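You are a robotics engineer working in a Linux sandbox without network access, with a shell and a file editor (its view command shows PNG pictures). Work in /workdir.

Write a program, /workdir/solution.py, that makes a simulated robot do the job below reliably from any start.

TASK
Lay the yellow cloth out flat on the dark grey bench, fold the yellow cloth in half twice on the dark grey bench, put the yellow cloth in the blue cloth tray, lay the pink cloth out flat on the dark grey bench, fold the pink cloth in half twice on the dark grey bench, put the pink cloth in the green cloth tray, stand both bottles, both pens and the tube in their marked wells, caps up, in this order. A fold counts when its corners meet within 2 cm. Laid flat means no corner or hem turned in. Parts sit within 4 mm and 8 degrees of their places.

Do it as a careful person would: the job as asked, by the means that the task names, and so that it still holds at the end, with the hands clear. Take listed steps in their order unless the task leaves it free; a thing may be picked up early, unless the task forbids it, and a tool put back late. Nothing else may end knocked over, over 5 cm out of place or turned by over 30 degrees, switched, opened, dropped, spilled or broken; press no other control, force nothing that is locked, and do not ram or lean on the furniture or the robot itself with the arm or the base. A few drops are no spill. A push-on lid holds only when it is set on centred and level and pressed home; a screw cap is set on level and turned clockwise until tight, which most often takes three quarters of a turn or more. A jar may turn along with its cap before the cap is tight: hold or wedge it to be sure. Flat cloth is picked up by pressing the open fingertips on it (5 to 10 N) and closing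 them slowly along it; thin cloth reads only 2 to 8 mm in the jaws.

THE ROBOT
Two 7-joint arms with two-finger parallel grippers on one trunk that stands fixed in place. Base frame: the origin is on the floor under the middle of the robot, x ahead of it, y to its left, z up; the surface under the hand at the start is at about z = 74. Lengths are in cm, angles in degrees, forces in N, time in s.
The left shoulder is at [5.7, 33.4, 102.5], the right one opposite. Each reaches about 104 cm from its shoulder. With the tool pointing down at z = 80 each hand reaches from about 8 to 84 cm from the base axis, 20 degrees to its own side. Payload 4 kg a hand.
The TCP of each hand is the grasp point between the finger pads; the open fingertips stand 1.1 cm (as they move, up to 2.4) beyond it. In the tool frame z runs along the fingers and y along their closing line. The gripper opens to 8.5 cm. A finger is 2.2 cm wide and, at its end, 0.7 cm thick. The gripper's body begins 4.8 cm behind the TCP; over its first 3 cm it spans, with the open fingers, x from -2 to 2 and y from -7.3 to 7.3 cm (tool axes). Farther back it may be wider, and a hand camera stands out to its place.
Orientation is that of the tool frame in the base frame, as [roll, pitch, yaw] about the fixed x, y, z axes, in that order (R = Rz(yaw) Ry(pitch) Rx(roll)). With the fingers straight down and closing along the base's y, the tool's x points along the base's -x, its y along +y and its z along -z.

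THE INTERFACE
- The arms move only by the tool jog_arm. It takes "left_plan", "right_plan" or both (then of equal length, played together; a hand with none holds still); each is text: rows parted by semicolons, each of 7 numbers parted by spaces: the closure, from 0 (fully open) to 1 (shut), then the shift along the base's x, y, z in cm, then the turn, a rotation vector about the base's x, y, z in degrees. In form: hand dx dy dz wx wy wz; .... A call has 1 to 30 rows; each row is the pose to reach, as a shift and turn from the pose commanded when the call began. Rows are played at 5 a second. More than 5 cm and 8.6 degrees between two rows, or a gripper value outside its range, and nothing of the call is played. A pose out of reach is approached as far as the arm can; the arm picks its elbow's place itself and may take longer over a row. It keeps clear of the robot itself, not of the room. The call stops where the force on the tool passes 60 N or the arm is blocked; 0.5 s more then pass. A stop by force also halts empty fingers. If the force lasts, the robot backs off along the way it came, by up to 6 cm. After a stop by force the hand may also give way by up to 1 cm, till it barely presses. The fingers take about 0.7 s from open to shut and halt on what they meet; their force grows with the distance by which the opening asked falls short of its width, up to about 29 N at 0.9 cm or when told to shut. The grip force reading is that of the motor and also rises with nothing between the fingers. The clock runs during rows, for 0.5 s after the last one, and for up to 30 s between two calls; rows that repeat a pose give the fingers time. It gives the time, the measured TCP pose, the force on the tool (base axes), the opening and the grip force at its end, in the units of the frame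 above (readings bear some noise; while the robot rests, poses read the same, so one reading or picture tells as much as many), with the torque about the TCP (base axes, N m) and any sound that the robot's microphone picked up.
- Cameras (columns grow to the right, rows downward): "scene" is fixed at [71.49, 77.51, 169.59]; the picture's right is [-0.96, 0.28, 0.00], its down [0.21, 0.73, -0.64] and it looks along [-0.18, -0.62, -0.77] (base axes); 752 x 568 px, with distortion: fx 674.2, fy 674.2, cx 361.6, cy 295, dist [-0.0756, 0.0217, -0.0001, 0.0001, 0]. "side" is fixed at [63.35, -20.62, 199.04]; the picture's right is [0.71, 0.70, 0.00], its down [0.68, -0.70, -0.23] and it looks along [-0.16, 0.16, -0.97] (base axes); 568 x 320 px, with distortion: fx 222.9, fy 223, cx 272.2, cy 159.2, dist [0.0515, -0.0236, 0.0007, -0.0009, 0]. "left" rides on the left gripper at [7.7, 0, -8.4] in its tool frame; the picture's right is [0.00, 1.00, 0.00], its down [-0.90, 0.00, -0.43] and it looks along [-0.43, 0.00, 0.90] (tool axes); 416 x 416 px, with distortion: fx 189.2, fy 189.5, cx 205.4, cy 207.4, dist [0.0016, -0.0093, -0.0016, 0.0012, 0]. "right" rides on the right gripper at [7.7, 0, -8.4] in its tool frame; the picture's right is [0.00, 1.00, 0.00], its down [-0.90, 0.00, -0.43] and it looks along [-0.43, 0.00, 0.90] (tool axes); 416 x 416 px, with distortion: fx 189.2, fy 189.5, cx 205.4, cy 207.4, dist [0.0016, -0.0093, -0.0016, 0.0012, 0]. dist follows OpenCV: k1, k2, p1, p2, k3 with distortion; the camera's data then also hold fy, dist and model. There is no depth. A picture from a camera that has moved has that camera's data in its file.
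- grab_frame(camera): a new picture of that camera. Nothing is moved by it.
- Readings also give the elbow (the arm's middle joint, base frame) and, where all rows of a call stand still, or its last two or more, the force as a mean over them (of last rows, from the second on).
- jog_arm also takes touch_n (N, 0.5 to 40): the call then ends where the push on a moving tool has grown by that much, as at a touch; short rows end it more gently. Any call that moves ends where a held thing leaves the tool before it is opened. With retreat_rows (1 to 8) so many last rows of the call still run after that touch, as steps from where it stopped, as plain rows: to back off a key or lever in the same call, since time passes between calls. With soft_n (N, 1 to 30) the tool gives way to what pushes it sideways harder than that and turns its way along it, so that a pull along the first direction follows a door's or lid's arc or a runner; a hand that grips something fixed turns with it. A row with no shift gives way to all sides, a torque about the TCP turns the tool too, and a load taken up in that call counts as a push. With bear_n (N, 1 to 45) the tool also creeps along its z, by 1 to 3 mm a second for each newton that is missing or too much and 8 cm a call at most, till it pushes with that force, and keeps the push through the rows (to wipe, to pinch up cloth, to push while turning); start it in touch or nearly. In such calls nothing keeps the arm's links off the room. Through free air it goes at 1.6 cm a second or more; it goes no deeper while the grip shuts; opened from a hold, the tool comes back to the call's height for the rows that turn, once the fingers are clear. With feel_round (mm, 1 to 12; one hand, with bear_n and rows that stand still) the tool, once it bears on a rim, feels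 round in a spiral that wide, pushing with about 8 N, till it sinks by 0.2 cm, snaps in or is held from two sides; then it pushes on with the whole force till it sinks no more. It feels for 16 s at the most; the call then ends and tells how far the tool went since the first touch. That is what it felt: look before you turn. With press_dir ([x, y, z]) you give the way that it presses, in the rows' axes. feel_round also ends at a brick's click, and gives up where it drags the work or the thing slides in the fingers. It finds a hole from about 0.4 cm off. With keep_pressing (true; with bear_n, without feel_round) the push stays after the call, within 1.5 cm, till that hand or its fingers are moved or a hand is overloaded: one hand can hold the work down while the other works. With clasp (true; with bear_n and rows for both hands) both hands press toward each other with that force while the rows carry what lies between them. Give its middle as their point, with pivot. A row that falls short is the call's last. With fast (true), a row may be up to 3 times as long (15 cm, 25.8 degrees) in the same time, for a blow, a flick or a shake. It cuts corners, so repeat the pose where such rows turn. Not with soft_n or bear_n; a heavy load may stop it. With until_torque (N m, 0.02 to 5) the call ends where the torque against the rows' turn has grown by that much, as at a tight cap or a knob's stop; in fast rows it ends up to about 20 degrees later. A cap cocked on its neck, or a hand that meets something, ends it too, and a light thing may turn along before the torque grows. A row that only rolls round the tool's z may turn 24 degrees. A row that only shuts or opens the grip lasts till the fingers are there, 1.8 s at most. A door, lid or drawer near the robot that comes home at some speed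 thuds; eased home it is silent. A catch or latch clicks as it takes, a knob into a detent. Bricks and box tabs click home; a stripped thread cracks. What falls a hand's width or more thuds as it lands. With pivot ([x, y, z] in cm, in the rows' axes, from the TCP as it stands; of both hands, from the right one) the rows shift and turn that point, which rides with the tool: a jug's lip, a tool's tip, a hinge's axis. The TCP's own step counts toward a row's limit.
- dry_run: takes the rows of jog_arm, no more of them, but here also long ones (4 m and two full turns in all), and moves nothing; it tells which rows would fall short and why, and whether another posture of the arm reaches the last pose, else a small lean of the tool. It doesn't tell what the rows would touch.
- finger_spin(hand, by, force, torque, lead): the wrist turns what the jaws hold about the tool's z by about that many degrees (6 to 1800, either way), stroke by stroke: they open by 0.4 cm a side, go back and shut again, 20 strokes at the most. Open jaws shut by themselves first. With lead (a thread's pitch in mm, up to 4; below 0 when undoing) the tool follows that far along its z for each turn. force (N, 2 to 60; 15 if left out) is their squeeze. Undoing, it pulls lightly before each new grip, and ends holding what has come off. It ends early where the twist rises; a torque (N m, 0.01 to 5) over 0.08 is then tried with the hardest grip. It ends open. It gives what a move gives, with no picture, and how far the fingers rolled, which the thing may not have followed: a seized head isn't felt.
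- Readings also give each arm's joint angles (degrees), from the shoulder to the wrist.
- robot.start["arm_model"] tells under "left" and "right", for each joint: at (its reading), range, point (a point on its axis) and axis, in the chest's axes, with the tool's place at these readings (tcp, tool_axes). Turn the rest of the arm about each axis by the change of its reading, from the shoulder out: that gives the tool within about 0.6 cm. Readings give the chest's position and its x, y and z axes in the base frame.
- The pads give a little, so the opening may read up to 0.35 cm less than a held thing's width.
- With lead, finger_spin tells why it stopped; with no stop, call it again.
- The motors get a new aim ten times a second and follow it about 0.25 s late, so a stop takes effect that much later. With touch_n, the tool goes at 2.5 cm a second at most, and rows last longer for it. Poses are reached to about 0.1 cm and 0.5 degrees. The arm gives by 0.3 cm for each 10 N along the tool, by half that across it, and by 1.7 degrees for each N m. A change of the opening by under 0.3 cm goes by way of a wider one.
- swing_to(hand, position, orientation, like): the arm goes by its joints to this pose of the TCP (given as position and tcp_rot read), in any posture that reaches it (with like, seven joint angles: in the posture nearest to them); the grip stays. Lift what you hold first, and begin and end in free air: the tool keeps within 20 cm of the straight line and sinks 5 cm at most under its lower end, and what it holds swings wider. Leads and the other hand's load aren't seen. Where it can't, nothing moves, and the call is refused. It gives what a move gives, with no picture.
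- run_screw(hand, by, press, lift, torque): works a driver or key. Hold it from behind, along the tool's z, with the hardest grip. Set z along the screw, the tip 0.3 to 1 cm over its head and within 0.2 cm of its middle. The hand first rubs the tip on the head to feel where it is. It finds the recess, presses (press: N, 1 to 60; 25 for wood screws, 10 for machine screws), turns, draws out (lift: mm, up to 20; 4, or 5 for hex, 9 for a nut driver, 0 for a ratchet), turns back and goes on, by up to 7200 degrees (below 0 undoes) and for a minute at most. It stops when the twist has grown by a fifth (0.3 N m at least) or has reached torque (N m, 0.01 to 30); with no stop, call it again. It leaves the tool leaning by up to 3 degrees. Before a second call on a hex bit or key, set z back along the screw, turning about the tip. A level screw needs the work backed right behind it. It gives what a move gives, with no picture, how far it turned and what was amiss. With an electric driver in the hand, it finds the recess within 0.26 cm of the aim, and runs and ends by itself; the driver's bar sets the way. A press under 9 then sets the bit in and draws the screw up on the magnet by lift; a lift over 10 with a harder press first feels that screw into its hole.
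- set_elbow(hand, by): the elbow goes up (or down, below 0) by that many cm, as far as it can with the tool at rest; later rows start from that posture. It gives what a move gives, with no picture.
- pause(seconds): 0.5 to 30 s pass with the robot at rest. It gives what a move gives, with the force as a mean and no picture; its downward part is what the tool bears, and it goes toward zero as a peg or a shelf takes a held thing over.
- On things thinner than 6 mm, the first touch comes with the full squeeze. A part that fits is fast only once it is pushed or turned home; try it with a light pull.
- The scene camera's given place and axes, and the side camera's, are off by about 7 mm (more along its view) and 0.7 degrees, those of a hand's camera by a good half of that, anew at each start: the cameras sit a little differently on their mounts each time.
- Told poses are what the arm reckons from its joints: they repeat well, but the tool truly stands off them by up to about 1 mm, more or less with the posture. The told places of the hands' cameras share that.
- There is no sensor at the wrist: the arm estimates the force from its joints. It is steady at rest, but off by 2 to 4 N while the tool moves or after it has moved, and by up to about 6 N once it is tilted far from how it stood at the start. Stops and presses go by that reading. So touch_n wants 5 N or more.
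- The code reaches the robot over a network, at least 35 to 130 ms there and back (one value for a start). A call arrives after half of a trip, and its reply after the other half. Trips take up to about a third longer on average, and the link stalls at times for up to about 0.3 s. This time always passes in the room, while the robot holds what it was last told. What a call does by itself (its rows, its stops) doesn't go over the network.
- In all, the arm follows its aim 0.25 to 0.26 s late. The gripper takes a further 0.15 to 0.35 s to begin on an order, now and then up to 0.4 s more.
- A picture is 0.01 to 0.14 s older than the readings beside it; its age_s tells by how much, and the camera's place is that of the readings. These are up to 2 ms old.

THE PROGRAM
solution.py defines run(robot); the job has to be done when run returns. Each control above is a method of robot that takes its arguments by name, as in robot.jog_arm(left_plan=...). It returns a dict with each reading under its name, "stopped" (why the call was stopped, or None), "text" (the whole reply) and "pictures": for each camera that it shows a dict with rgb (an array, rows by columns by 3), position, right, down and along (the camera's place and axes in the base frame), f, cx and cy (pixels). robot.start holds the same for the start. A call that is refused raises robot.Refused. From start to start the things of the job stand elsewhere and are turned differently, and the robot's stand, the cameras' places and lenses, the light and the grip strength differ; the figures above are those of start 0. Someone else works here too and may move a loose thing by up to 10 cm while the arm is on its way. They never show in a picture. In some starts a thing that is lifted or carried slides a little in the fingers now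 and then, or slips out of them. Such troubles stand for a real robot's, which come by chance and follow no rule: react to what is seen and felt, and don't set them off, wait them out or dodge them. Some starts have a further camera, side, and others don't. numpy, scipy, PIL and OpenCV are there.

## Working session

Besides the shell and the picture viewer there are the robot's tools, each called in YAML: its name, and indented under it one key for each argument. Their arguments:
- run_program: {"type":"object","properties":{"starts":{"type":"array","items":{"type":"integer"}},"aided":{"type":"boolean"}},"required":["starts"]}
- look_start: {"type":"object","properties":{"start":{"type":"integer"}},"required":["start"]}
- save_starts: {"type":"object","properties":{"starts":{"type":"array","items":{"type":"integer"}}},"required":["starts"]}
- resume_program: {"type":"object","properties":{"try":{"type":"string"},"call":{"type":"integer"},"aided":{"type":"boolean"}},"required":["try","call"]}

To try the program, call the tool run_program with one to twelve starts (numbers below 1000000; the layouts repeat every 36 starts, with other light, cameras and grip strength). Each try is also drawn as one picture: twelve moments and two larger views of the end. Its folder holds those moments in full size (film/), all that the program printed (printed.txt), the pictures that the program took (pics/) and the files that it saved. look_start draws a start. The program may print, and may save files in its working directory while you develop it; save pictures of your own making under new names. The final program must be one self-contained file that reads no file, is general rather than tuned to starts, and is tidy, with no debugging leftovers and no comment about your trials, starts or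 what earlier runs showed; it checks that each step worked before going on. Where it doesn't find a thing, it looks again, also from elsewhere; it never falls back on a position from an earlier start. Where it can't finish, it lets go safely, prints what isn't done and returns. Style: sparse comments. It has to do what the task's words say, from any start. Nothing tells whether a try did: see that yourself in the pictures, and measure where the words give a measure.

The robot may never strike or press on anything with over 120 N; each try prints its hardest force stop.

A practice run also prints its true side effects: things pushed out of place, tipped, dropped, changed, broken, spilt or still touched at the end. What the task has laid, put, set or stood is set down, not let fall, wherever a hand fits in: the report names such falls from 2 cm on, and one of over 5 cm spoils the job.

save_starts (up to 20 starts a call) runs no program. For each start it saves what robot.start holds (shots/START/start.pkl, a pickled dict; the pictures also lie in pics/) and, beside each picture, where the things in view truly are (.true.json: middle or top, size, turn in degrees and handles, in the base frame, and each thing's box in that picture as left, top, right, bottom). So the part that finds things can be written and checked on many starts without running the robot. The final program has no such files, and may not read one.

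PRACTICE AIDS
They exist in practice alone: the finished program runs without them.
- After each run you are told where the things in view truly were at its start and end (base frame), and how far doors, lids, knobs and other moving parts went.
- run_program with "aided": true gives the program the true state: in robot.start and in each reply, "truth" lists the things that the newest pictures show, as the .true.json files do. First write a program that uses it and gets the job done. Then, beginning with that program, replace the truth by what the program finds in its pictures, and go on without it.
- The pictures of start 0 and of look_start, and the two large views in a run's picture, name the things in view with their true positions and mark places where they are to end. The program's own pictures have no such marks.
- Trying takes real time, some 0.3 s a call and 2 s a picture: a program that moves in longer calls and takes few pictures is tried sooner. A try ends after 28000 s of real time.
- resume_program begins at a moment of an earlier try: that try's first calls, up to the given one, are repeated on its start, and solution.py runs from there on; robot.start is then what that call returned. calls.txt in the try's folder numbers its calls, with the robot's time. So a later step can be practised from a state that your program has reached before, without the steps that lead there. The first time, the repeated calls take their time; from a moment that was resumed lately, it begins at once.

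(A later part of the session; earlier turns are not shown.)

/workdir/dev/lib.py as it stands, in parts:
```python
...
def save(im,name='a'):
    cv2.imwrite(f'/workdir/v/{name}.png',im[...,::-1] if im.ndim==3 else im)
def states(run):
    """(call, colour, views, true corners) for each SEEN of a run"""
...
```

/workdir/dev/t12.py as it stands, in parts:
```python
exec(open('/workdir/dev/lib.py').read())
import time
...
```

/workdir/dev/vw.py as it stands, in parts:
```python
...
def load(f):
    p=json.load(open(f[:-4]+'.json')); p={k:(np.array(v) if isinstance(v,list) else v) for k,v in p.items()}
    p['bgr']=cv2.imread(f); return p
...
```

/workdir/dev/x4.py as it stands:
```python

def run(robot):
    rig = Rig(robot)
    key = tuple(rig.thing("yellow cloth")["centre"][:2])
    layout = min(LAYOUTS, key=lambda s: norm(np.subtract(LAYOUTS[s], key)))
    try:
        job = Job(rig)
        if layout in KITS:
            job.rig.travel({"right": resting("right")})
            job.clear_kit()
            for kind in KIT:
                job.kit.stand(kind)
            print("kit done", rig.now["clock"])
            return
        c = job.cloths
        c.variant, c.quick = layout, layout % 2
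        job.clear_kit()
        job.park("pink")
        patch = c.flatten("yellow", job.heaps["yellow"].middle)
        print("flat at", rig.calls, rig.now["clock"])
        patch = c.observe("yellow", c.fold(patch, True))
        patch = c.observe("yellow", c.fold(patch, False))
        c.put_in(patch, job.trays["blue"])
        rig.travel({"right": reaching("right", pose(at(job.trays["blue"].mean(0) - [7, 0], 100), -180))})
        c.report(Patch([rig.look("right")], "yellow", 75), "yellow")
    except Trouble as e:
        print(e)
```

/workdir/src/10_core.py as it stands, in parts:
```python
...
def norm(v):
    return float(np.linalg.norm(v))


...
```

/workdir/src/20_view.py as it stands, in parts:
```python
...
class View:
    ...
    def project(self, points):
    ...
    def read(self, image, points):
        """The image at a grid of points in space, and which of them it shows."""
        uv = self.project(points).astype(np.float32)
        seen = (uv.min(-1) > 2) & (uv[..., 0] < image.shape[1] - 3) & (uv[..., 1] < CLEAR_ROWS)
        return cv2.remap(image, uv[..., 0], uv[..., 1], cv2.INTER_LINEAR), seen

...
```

View /workdir/v/a.png

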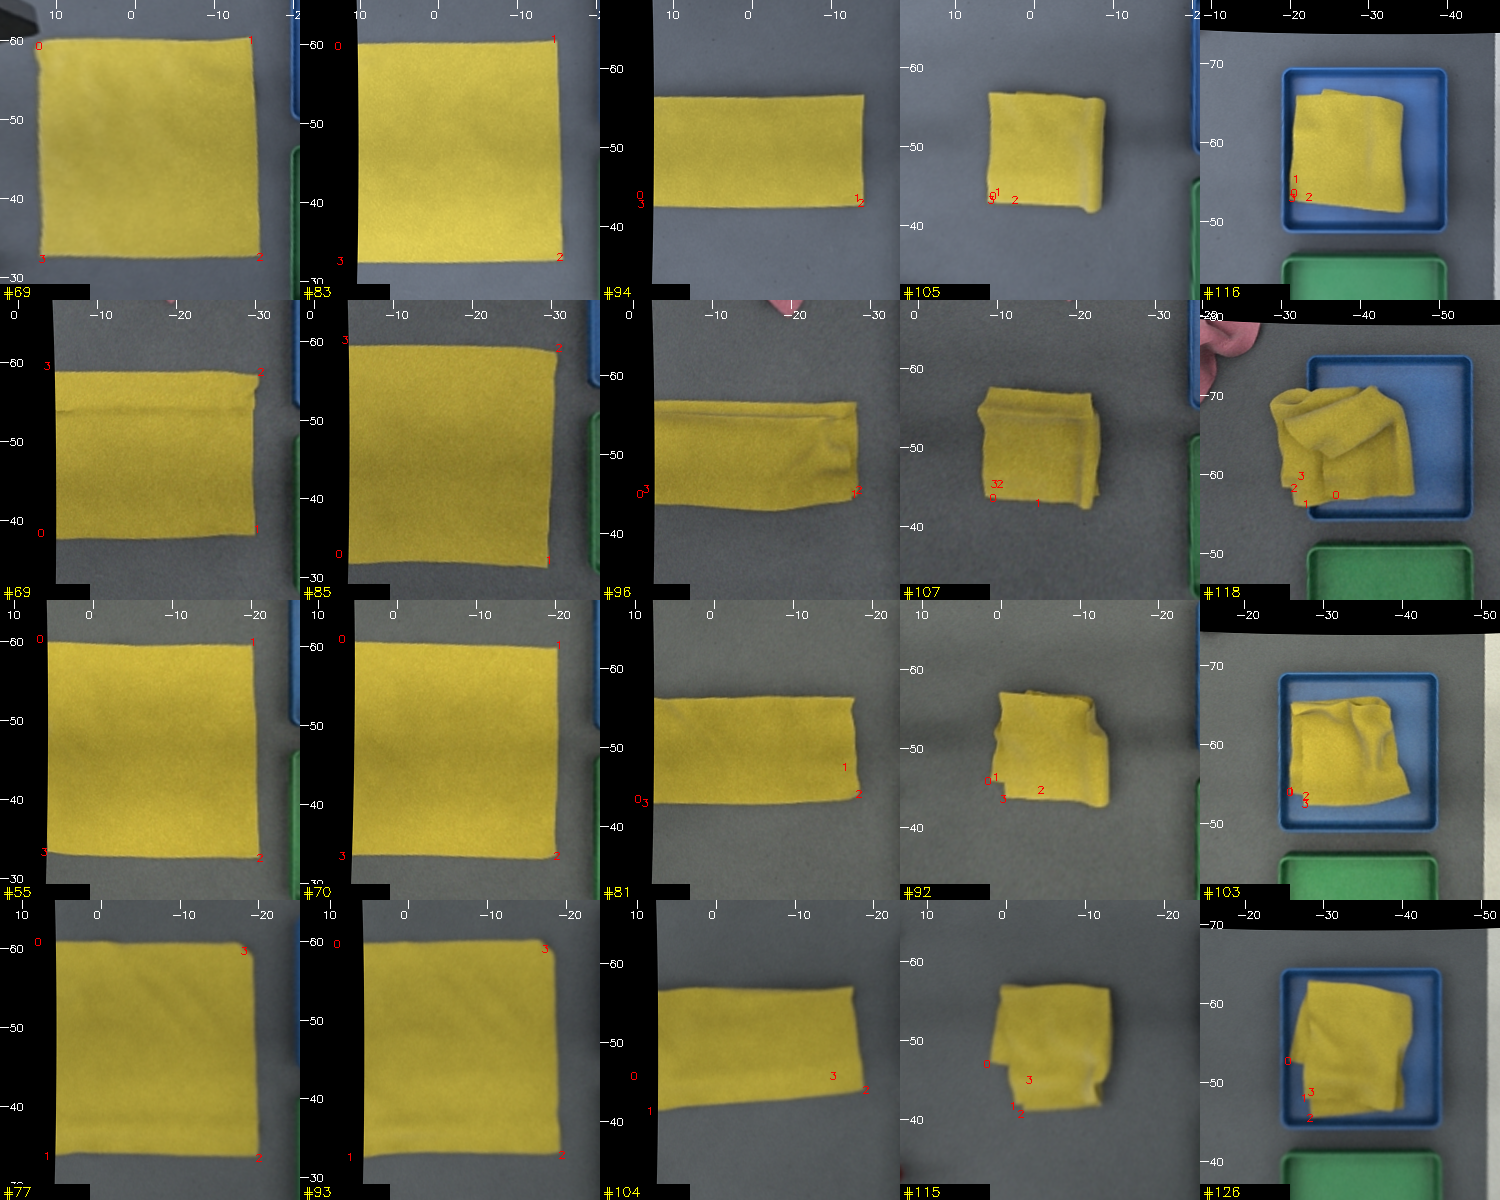

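```bash
cd /workdir && cat > dev/cz.py <<'E'
# cz.py RUN:corner[:slice] ... close-ups of one true corner at each SEEN (both cameras)
exec(open('/workdir/dev/lib.py').read())
rows=[]
for a in sys.argv[1:]:
    run,k,*sl=a.split(':',2); k=int(k); ims=[]
    st=[(n,v) for n,v in states(run).items() if v[1]]
    for n,(col,vs,c) in eval('st['+(sl[0] if sl else '-7:')+']'):
        v=min(vs,key=lambda v:norm(v.place-c[k])+100*(v.project(c[k])[1]>225))
        g=(np.moveaxis(np.indices((220,220)),0,-1)-110)*-0.055
        im,_=v.read(v.rgb,np.dstack([c[k][:2]+g,np.full((220,220),74.4)])); im=im.copy()
        cv2.putText(im,'#%d z%.1f'%(n,c[k][2]),(3,214),0,.45,(0,255,255)); cv2.circle(im,(110,110),2,(255,0,0))
        ims.append(im)
    rows.append(np.hstack(ims+[ims[0]*0]*(7-len(ims))))
save(np.vstack(rows))
E
python3 dev/cz.py 038_start5:1 038_start30:3:-9:-2 038_start11:1 036_start5:1; for r in 036 038; do for d in runs/${r}_start*; do python3 - $d <<'E'
import sys,pickle,numpy as np,os
f=sys.argv[1]+'/seen.pkl'
if os.path.exists(f):
    f=open(f,'rb'); o=[]
    while True:
        try: n,col,rim,c=pickle.load(f)
        except EOFError: break
        if col=='yellow': o.append(''.join('%x'%min(15,round((z-74.1)*5)) for z in c[:,2]))
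    print(sys.argv[1][5:],' '.join(o))
E
done; done
```

```text
036_start1 0000 2001 0001 042b 0000 0034 0000
036_start11 0001 0001 0121 0301 0201 0200 2200
036_start14 0907 030c 0200 0240 0200 0200 0002
036_start16 0502 0400 0200 0202 0000 0500 0000
036_start23 0201 2022 1000 2000 1000 2000 0000
036_start29 0101 0220 0621 0120 0141 0271 0201
036_start30 0203 0000 5000 522a 1920 1022 1b60
036_start4 0001 0201 0101 0200 0200 0201 0201
036_start5 0002 0500 0502 0502 0502 0501 0502
038_start1 0000 0574 0014 0014 0000 0000 0011 1002 2222
038_start11 0001 0001 0000 0000 0000 0200 0000 0000
038_start14 0907 0100 0220 0220 0200 1200 0001 a87f
038_start16 0502 1025 2010 1000 0012 1000 2223
038_start23 0201 0304 1045 2005 0000 0200 2100 2100
038_start29 0101 0101 0a00 0600 7700 0000 0000 0013
038_start30 0203 0000 8200 0300 0206 0306 0200 0205 2744
038_start4 0001 0200 0001 0400 0400 0001 0741 0020
038_start5 0002 0000 0100 0401 0500 0500 0500 0500
```

View /workdir/v/a.png

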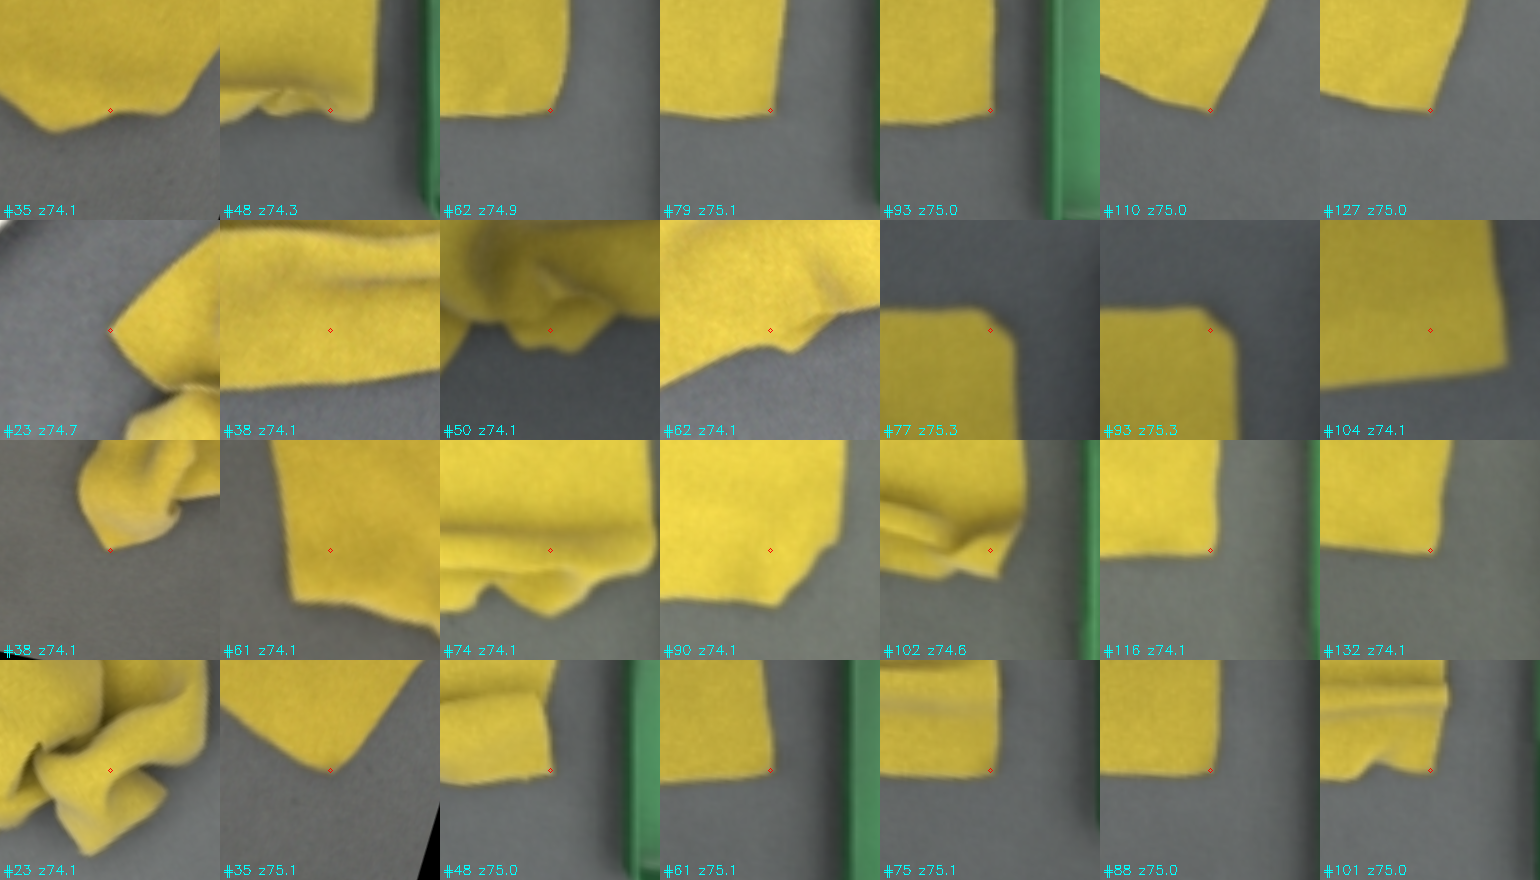

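```bash
cd /workdir; wc -l src/*.py dev/x4.py; cat src/00* src/10_core.py src/20_view.py 2>/dev/null
```

```text
  240 src/10_core.py
  155 src/20_view.py
  112 src/30_shape.py
  385 src/40_cloth.py
  195 src/50_find.py
  273 src/60_kit.py
   61 src/80_job.py
   27 dev/x4.py
 1448 total
"""Flattens and folds two cloths, lays them in their trays and stands the cleaning kit in its block."""
import itertools
import math
from collections import namedtuple
from functools import cached_property

import cv2
import numpy as np
from scipy.optimize import least_squares, minimize
from scipy.spatial.transform import Rotation
import time, pickle  #D
LOG = open("log.txt", "w", buffering=1)  #D
def log(*a): print(*[np.round(x, 2).tolist() if isinstance(x, (np.ndarray, float)) else x for x in a], file=LOG)  #D

BENCH = 74.0
HANDS = ("left", "right")
SIDE = {"left": 1, "right": -1}
OTHER = {"left": "right", "right": "left"}
SHOULDER = {"left": np.array([5.7, 33.4, 102.5]), "right": np.array([5.7, -33.4, 102.5])}
WRIST = 30.95
REACH = 70.5
JAW = 8.5


class Trouble(Exception):
    """A step that could not be done."""


def unit(v):
    v = np.asarray(v, float)
    return v / max(np.linalg.norm(v), 1e-9)


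def norm(v):
    return float(np.linalg.norm(v))


def heading(angle):
    return np.array([math.cos(math.radians(angle)), math.sin(math.radians(angle))])


def bearing(v):
    return math.degrees(math.atan2(v[1], v[0]))


def across(v):
    return np.array([-v[1], v[0]])


def at(xy, z):
    return np.array([xy[0], xy[1], z], float)


def wrap(angle, near=0.0, period=360.0):
    return (angle - near + period / 2) % period - period / 2 + near


def closure(width):
    return float(np.clip(1 - width / JAW, 0, 1))


# ---------------------------------------------------------------- motion

class Pose(namedtuple("Pose", "p yaw lean grip")):
    """TCP place; yaw 0 has the camera toward the robot; lean is where the fingers point, in degrees from down."""

    @property
    def axes(self):
        tilt = Rotation.from_rotvec([self.lean[1], -self.lean[0], 0], degrees=True)
        return (tilt * Rotation.from_euler("z", self.yaw, degrees=True)).as_matrix() @ np.diag([-1.0, 1.0, -1.0])

    @property
    def wrist(self):
        return self.p - WRIST * self.axes[:, 2]

    def spheres(self):
        """Rough shape of the hand and wrist: middles and radii."""
        half = JAW * (1 - self.grip) / 2
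        finger = [(0.55, half + 0.4, 1.2, 0.75), (-0.55, half + 0.4, 1.2, 0.75), (0, half + 0.7, -0.8, 1.2),
                  (0, half + 1.3, -3.4, 1.6), (0, 2.8 + half * 0.55, -6.8, 2.2)]
        shape = np.array([(x, side * y, z, r) for x, y, z, r in finger for side in (1, -1)] + [
            (0, 0, -10.5, 4.2), (7.7, 0, -9.7, 2.8), (5, 0, -14, 2), (-4.5, 0, -15, 2.6), (0, 0, -17, 4.8),
            (0, 0, -23, 6.3), (0, 0, -30, 7)])
        return np.column_stack([self.p + shape[:, :3] @ self.axes.T, shape[:, 3]])

    def but(self, **changes):
        return self._replace(**{k: np.array(v, float) if k in ("p", "lean") else v for k, v in changes.items()})

    def shifted(self, by):
        return self.but(p=self.p + by)

    def toward(self, other, part):
        return Pose(*(a + part * (b - a) for a, b in zip(self, other)))


def pose(p, yaw, lean=(0, 0), grip=0.0):
    return Pose(np.array(p, float), float(yaw), np.array(lean, float), grip)


def pose_from(hand, p, axes, grip):
    z = axes[:, 2]
    lean = unit(z[:2]) * math.degrees(math.acos(np.clip(-z[2], -1, 1)))
    upright = Rotation.from_rotvec([-lean[1], lean[0], 0], degrees=True).apply(axes[:, 0])
    return pose(p, wrap(bearing(-upright), 146 * SIDE[hand]), lean, grip)


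def gap(first, second):
    """Least distance between two sets of spheres."""
    if not len(first) or not len(second):
        return math.inf
    return float((np.linalg.norm(first[:, None, :3] - second[:, :3], axis=-1) - first[:, 3:] - second[:, 3]).min())


def in_reach(hand, q):
    return norm(q.wrist - SHOULDER[hand]) <= REACH


def reaching(hand, q):
    """The pose, leaned away from the shoulder as far as its place needs."""
    out = unit((q.p - SHOULDER[hand])[:2])
    for extra in range(0, 60, 2):
        leaned = q.but(lean=q.lean + extra * out)
        if in_reach(hand, leaned):
            break
    return leaned


def resting(hand):
    return pose([38, 36 * SIDE[hand], BENCH + 30], 150 * SIDE[hand])


class Rig:
    """The two arms and their cameras."""

    def __init__(self, robot):
        self.robot = robot
        self.now = dict(robot.start)
        self.grip = {h: closure(self.width(h)) for h in HANDS}
        self.mount = {h: np.zeros(6) for h in HANDS}
        self.truth = robot.start.get("truth")  #D
        self.calls = 0  #D

    def width(self, hand):
        return self.now[hand + "_gripper_width"]

    def force(self, hand):
        return np.array(self.now[hand + "_force"], float)

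    def pose(self, hand):
        axes = Rotation.from_euler("xyz", self.now[hand + "_tcp_rot"], degrees=True).as_matrix()
        return pose_from(hand, self.now[hand + "_position"], axes, self.grip[hand])

    def call(self, control, **arguments):
        t0 = time.time()  #D
        self.calls += 1  #D
        reply = getattr(self.robot, control)(**arguments)
        self.now.update(reply)
        self.truth = reply.get("truth") or self.truth  #D
        if control != "dry_run": log("#%d" % self.calls, control[:4], "%.0fs t=%.1f" % (time.time() - t0, self.now["clock"]), *[" ".join([h[0], *("%.1f" % v for v in self.pose(h).p), "y%.0f" % self.pose(h).yaw, "l%.0f,%.0f" % tuple(self.pose(h).lean), "F%.0f,%.0f,%.0f" % tuple(self.force(h)), "w%.2f/%.0f" % (self.width(h), self.now[h + "_grip_force"])]) for h in HANDS if h + "_plan" in arguments or h == arguments.get("hand")], arguments.get("camera", ""), {k: v for k, v in arguments.items() if k not in ("left_plan", "right_plan", "camera")} or "", (reply.get("stopped") or "")[:200])  #D
        return reply

    def look(self, hand):
        picture = self.call("grab_frame", camera=hand)["pictures"][hand]
        return View(picture, hand, self.mount[hand])

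    def plan_text(self, hand, poses):
        start = self.pose(hand)
        turns = Rotation.from_matrix([q.axes @ start.axes.T for q in poses]).as_rotvec(degrees=True)
        return "; ".join(" ".join("%.3f" % v for v in (q.grip, *(q.p - start.p), *turn)) for q, turn in zip(poses, turns))

    def play(self, rows, **options):
        """Runs each hand's poses as rows; tells why they were stopped, if they were."""
        for first in range(0, max(map(len, rows.values())), 30):
            part = {h: poses[first:first + 30] for h, poses in rows.items()}
            plans = {h + "_plan": self.plan_text(h, poses) for h, poses in part.items()}
            self.grip.update({h: poses[-1].grip for h, poses in part.items()})
            stopped = self.call("jog_arm", **plans, **options)["stopped"]
            if stopped:
                return stopped
        return None

    def rows_for(self, ways, step, turn_step=7.8):
        ways = {h: w if isinstance(w, list) else [w] for h, w in ways.items()}
        rows = {h: [] for h in ways}
        last = {h: self.pose(h) for h in ways}
        for i in range(max(map(len, ways.values()))):
            goal = {h: w[min(i, len(w) - 1)] for h, w in ways.items()}
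            count = 1
            for h, q in goal.items():
                turn = abs(q.yaw - last[h].yaw) + 0.3 * norm(q.lean - last[h].lean), norm(q.lean - last[h].lean)
                count = max(count, math.ceil(norm(q.p - last[h].p) / step), math.ceil(math.hypot(*turn) / turn_step))
            for h, q in goal.items():
                rows[h] += [last[h].toward(q, (j + 1) / count) for j in range(count)]
            last = goal
        return rows

    def can_follow(self, hand, way):
        rows = self.rows_for({hand: way}, 40, 40)[hand]
        try:
            reply = self.call("dry_run", **{hand + "_plan": self.plan_text(hand, rows)})
        except self.robot.Refused as refusal:
            log("dry refused", str(refusal)[:150])  #D
            return False
        if any("fall short" in key for key in reply): log("dry", len(rows), reply["text"][:170])  #D
        return not any("fall short" in key for key in reply)

    def move(self, ways, step=4.5, hold=0, **options):
        """Takes each hand through its waypoints, the hands in step with each other."""
        return self.play({h: r + r[-1:] * hold for h, r in self.rows_for(ways, step).items()}, **options)

    def travel(self, goals):
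        """Goes through free air, round the other hand if it is in the way."""
        here = {h: self.pose(h) for h in HANDS}

        def route(spread, rise):
            ways = {}
            for h, goal in goals.items():
                z = max(here[h].p[2], goal.p[2], BENCH + rise)
                wide = [q.but(p=at(q.p + [0, spread * SIDE[h], 0], z)) for q in (here[h], goal)]
                ways[h] = [reaching(h, q) for q in wide] + [goal] if spread else [goal]
            return ways

        def clearance(ways):
            rows = self.rows_for(ways, 4.5)
            count = len(next(iter(rows.values())))
            return min(gap(*(rows.get(h, [here[h]] * count)[i].spheres() for h in HANDS)) for i in range(count))

        routes = [route(spread, rise) for spread, rise in ((0, 0), (4, 0), (9, 0), (15, 0), (15, 30))]
        ways = next((r for r in routes if clearance(r) > 0.5), None) or max(routes, key=clearance)
        for attempt in range(3):
            stopped = self.move(ways)
            if not stopped:
                return
            ways = route(6 * (attempt + 1), 20)
        raise Trouble(f"an arm could not get to its place: {stopped}")

    def thing(self, name):  #D
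        tr = self.truth.get("things", self.truth) if isinstance(self.truth, dict) else self.truth  #D
        return next((t for t in tr or [] if t["name"] == name and "centre" in t), None)  #D


# ---------------------------------------------------------------- pictures

CLEAR_ROWS = 232
MAP_CORNER, MAP_SHAPE, CELL = np.array([12.0, -66.0]), (470, 660), 0.2
# Hue range and least saturation, once the bench is made neutral grey.
COLOURS = {
    "yellow": (41, 60, 0.42), "pink": (-26, -2, 0.24), "red": (-4, 14, 0.42), "orange": (26, 46, 0.34),
    "green": (105, 165, 0.2), "blue": (205, 232, 0.3),
}


class View:
    """A hand camera's picture, with the camera's mounting error taken out."""

    def __init__(self, picture, hand, mount):
        self.picture, self.hand = picture, hand
        self.rgb = picture["rgb"]
        self.focal = np.array([picture["f"], picture.get("fy", picture["f"])])
        self.middle = np.array([picture["cx"], picture["cy"]])
        self.dist = np.array(picture.get("dist", np.zeros(5)), float)
        self.shades = {}
        self.remount(mount)

    def remount(self, mount):
        told = np.array([self.picture[k] for k in ("right", "down", "along")], float).T
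        self.place = np.array(self.picture["position"], float) + told @ mount[:3]
        self.axes = told @ Rotation.from_rotvec(mount[3:], degrees=True).as_matrix()

    def project(self, points):
        d = (np.asarray(points, float) - self.place) @ self.axes
        x, y = (d[..., i] / np.maximum(d[..., 2], 1e-3) for i in (0, 1))
        k1, k2, p1, p2, _ = self.dist
        r = np.minimum(x * x + y * y, 3.0)
        gain = 1 + k1 * r + k2 * r * r
        u = x * gain + 2 * p1 * x * y + p2 * (r + 2 * x * x)
        v = y * gain + p1 * (r + 2 * y * y) + 2 * p2 * x * y
        return np.stack([u, v], -1) * self.focal + self.middle

    def rays(self, pixels):
        plain = ((np.asarray(pixels, float).reshape(-1, 2) - self.middle) / self.focal)[:, None]
        xy = cv2.undistortPoints(plain, np.eye(3), self.dist)[:, 0]
        return np.column_stack([xy, np.ones(len(xy))]) @ self.axes.T

    def on_level(self, pixels, z):
        rays = self.rays(pixels)
        return (self.place + rays * ((z - self.place[2]) / rays[:, 2:]))[:, :2]

    def read(self, image, points):
        """The image at a grid of points in space, and which of them it shows."""
        uv = self.project(points).astype(np.float32)
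        seen = (uv.min(-1) > 2) & (uv[..., 0] < image.shape[1] - 3) & (uv[..., 1] < CLEAR_ROWS)
        return cv2.remap(image, uv[..., 0], uv[..., 1], cv2.INTER_LINEAR), seen

    def from_above(self, image, z):
        """The image as a map of the level z (rows along x, columns along y), and where it shows that level."""
        points = MAP_CORNER + CELL * np.moveaxis(np.indices(MAP_SHAPE), 0, -1)
        return self.read(image, np.dstack([points, np.full(MAP_SHAPE, z)]))

    @cached_property
    def clear(self):
        """The pixels that the open fingers don't cover."""
        rows, columns = np.indices(self.rgb.shape[:2])
        return (rows < CLEAR_ROWS) | ((rows < 315) & (np.abs(columns - self.middle[0]) < 22))

    @cached_property
    def hsv(self):
        """Hue, saturation and brightness, with the bench as neutral grey of brightness 1."""
        rgb = cv2.GaussianBlur(self.rgb.astype(np.float32), (0, 0), 0.6)
        pixels = np.argwhere(np.ones((CLEAR_ROWS // 4, rgb.shape[1] // 4))) * 4
        places, samples = self.on_level(pixels[:, ::-1], BENCH), rgb[pixels[:, 0], pixels[:, 1]]
        dull = np.ptp(samples, axis=1) < 0.33 * samples.max(1)
        central = dull & (np.abs(places - [58, 0]) < [26, 38]).all(1)
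        samples = samples[central if central.sum() > 300 else dull]
        low, high = np.percentile(samples.sum(1), [20, 50])
        grey = samples[(samples.sum(1) >= low) & (samples.sum(1) <= high)].mean(0)
        return cv2.cvtColor(rgb / grey, cv2.COLOR_RGB2HSV)

    def shade(self, colour):
        """From 1 where a pixel has the colour to -1 where it has not."""
        if colour not in self.shades:
            hue, saturation, light = np.moveaxis(self.hsv, -1, 0)
            if colour == "white":
                fit = np.minimum((light - 1.55) / 0.3, (0.3 - saturation) / 0.1)
            elif colour == "black":
                fit = np.minimum((0.72 - light) / 0.15, (0.45 - saturation) / 0.1)
            else:
                low, high, least = COLOURS[colour]
                inside = (high - low) / 2 - np.abs(wrap(hue - (low + high) / 2))
                fit = np.minimum(np.minimum(inside / 2, (saturation - least) / 0.12), (light - 0.3) / 0.1)
            self.shades[colour] = np.clip(fit, -1, 1).astype(np.float32)
        return self.shades[colour]


def blend(views, images, z):
    """Mean map of the level z over the views that show each place; -1 where none does."""
    maps = [view.from_above(image, z) for view, image in zip(views, images)]
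    count = sum(seen.astype(np.float32) for _, seen in maps)
    return np.where(count > 0, sum(image * seen for image, seen in maps) / np.maximum(count, 1), -1), count > 0


def blobs(mask):
    """The mask's connected pieces, largest first."""
    count, labels, stats, _ = cv2.connectedComponentsWithStats(mask.astype(np.uint8))
    return (labels == i for i in sorted(range(1, count), key=lambda i: -stats[i, cv2.CC_STAT_AREA]))


def outline(mask):
    contours = cv2.findContours(mask.astype(np.uint8), cv2.RETR_EXTERNAL, cv2.CHAIN_APPROX_NONE)[0]
    return max(contours, key=len)[:, 0, ::-1]


def calibrate(views):
    """The camera's offset from its told place that makes the rays to like marks in the views meet."""
    z = BENCH + 1
    maps = []
    for view in views:
        light = np.log(view.rgb.astype(np.float32).mean(2) + 10)
        light, seen = view.from_above(light, z)
        detail = cv2.GaussianBlur(light, (0, 0), 1) - cv2.GaussianBlur(light, (0, 0), 12)
        maps.append((np.clip(128 + 110 * detail, 0, 255).astype(np.uint8), cv2.erode(seen.astype(np.uint8), np.ones((21, 21)))))
    pairs = []
    for i, j in itertools.permutations(range(len(views)), 2):
        (first, seen_first), (second, seen_second) = maps[i], maps[j]
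        marks = cv2.goodFeaturesToTrack(first, 120, 0.03, 6, mask=seen_first & seen_second, blockSize=7)
        if marks is None:
            continue
        there, found, misfit = cv2.calcOpticalFlowPyrLK(first, second, marks, None, winSize=(13, 13), maxLevel=2)
        back = cv2.calcOpticalFlowPyrLK(second, first, there, None, winSize=(13, 13), maxLevel=2)[0]
        good = (found[:, 0] == 1) & (np.linalg.norm(back - marks, axis=-1)[:, 0] < 0.4) & (misfit[:, 0] < 12)
        if good.any():
            places = [np.column_stack([MAP_CORNER + CELL * m[good, 0, ::-1], np.full(good.sum(), z)]) for m in (marks, there)]
            pairs.append((views[i], views[i].project(places[0]), views[j], views[j].project(places[1])))

    def misses(mount):
        for view in views:
            view.remount(mount)
        gaps = [mount / 0.25 * 0.05]
        for first, pixels, second, others in pairs:
            rays, base = first.rays(pixels), second.place - first.place
            normal = np.cross(rays, base)
            other = second.rays(others)
            gap = np.sum(normal * other, 1) / np.linalg.norm(normal, axis=1) / np.linalg.norm(other, axis=1)
            gaps.append(gap * (second.place[2] - z))
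        return np.concatenate(gaps)

    mount = np.zeros(6)
    for scale in (0.3, 0.1, 0.05):
        mount = least_squares(misses, mount, loss="cauchy", f_scale=scale).x
    for view in views:
        view.remount(mount)
    left = misses(mount)  #D
    log("mount", mount, "marks", len(left), "median gap", float(np.median(np.abs(left))))  #D
    return mount
```

```bash
cd /workdir; cat src/30_shape.py
```

```text
# ---------------------------------------------------------------- cloth outlines

CLOTH = 27.5
Corner = namedtuple("Corner", "xy index edges runs")


class Patch:
    """A cloth's outline and creases, as it lies on the bench."""

    def __init__(self, views, colour, z=BENCH + 0.2):
        shade, seen = blend(views, [v.shade(colour) for v in views], z)
        mask = cv2.morphologyEx((shade > 0).astype(np.uint8), cv2.MORPH_CLOSE, np.ones((3, 3)))
        mask = next(blobs(cv2.morphologyEx(mask, cv2.MORPH_OPEN, np.ones((2, 2)), anchor=(0, 0)) & mask), None)
        if mask is None or mask.sum() * CELL ** 2 < 60:
            raise Trouble(f"the {colour} cloth is not in view")
        cells = outline(mask)
        self.mask = cv2.fillPoly(np.zeros(MAP_SHAPE, np.uint8), [cells[:, ::-1].copy()], 1)
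        self.rim = MAP_CORNER + CELL * cells
        self.area = float(self.mask.sum()) * CELL ** 2
        self.middle = MAP_CORNER + CELL * np.argwhere(self.mask).mean(0)
        self.whole = not (cv2.dilate(self.mask, np.ones((5, 5))) > seen).any()
        self.depth = CELL * cv2.distanceTransform(self.mask, cv2.DIST_L2, 5)
        self.slopes, count = np.zeros((2, *MAP_SHAPE)), np.zeros(MAP_SHAPE)
        for view in views:
            light, shown = view.from_above(np.log(view.hsv[..., 2] + 0.05), z)
            shown = cv2.erode((shown & (view.from_above(view.shade(colour), z)[0] > 0)).astype(np.uint8), np.ones((7, 7)))
            self.slopes += np.array(np.gradient(cv2.GaussianBlur(light, (0, 0), 1.5))) / CELL * shown
            count += shown
        self.slopes /= np.maximum(count, 1)

    @staticmethod
    def sample(image, points):
        cells = np.clip(np.round((np.asarray(points) - MAP_CORNER) / CELL).astype(int), 0, np.array(MAP_SHAPE) - 1)
        return image[..., cells[..., 0], cells[..., 1]]

    def slopes_round(self, xy, radius):
        offsets = np.argwhere(np.ones((21, 21))) / 10 - 1
        return self.sample(self.slopes, xy + radius * offsets[np.hypot(*offsets.T) <= 1])

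    def roughness(self, xy, radius=3.2):
        return float(np.percentile(np.hypot(*self.slopes_round(xy, radius)), 90))

    def over_creases(self, xy):
        """The direction that crosses the creases round a place."""
        slopes = self.slopes_round(xy, 3.5)
        return np.linalg.eigh(slopes @ slopes.T)[1][:, 1]

    def walk(self, index, way):
        """Rim points from one on, in one direction."""
        return self.rim[(index + way * np.arange(len(self.rim) // 2)) % len(self.rim)]

    @cached_property
    def corners(self):
        """The square corners of the rim, each with the directions and lengths of its two straight edges."""
        ahead, behind = np.roll(self.rim, -12, 0) - self.rim, np.roll(self.rim, 12, 0) - self.rim
        bend = np.sum(ahead * behind, 1) / np.linalg.norm(ahead, axis=1).clip(0.1) / np.linalg.norm(behind, axis=1).clip(0.1)
        convex = self.sample(self.mask, self.rim + (ahead + behind) / 3) > 0
        found = []
        for i in np.flatnonzero(convex & (bend > -0.5) & (bend == np.max([np.roll(bend, k) for k in range(-10, 11)], axis=0))):
            lines, runs = [], []
            for way in (1, -1):
                points = self.walk(i, way)
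                near = points[5:30].astype(np.float32)
                along = cv2.fitLine(near, cv2.DIST_L2, 0, 0.01, 0.01)[:2, 0].astype(float)
                lines.append((along * np.sign(along @ (near[-1] - near[0])), near.mean(0)))
                ends = range(10, len(points), 2)
                stray = (np.abs((points[:n] - points[0]) @ across(unit(points[n] - points[0]))).max() for n in ends)
                last = next((n for n, s in zip(ends, stray) if s > 0.55 + 0.02 * n * CELL), ends[-1])
                runs.append(norm(points[last - 4] - points[0]))
            edges = [along for along, _ in lines]
            if abs(edges[0] @ edges[1]) < 0.3 and min(runs) > 3.5:
                xy = np.linalg.solve([across(e) for e in edges], [across(e) @ on for e, on in lines])
                if norm(xy - self.rim[i]) < 1.0 and all(norm(xy - c.xy) > 2 for c in found):
                    found.append(Corner(xy, int(i), edges, runs))
        return found

    @cached_property
    def quad(self):
        """Corners of the four straight lines that fit the rim best."""
        box = cv2.boxPoints(cv2.minAreaRect(self.rim.astype(np.float32))).astype(float)
        for _ in range(2):
            lines = []
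            for a, b in zip(box, np.roll(box, -1, 0)):
                along, normal = unit(b - a), across(unit(b - a))
                t, off = (self.rim - a) @ along, (self.rim - a) @ normal
                near = self.rim[(t > 2) & (t < norm(b - a) - 2) & (np.abs(off) < 2.5)]
                if len(near) > 10:
                    fit = cv2.fitLine(near.astype(np.float32), cv2.DIST_L1, 0, 0.01, 0.01)[:, 0].astype(float)
                    normal, a = across(fit[:2]), fit[2:]
                lines.append((normal, normal @ a))
            pairs = [(lines[k - 1], lines[k]) for k in range(4)]
            if min(abs(across(p[0]) @ q[0]) for p, q in pairs) < 0.7:
                break
            box = np.array([np.linalg.solve([p[0], q[0]], [p[1], q[1]]) for p, q in pairs])
        return box

    @cached_property
    def sides(self):
        return np.linalg.norm(np.roll(self.quad, -1, 0) - self.quad, axis=1)

    @cached_property
    def dent(self):
        """How far the rim and its four straight lines part at most."""
        border = np.concatenate([np.linspace(a, b, 100) for a, b in zip(self.quad, np.roll(self.quad, -1, 0))])
        apart = np.linalg.norm(border[:, None] - self.rim, axis=-1)
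        return float(max(apart.min(0).max(), apart.min(1).max()))

    @property
    def flat(self):
        return self.whole and self.sides.min() > CLOTH - 1.1 and self.dent < 1.0
```

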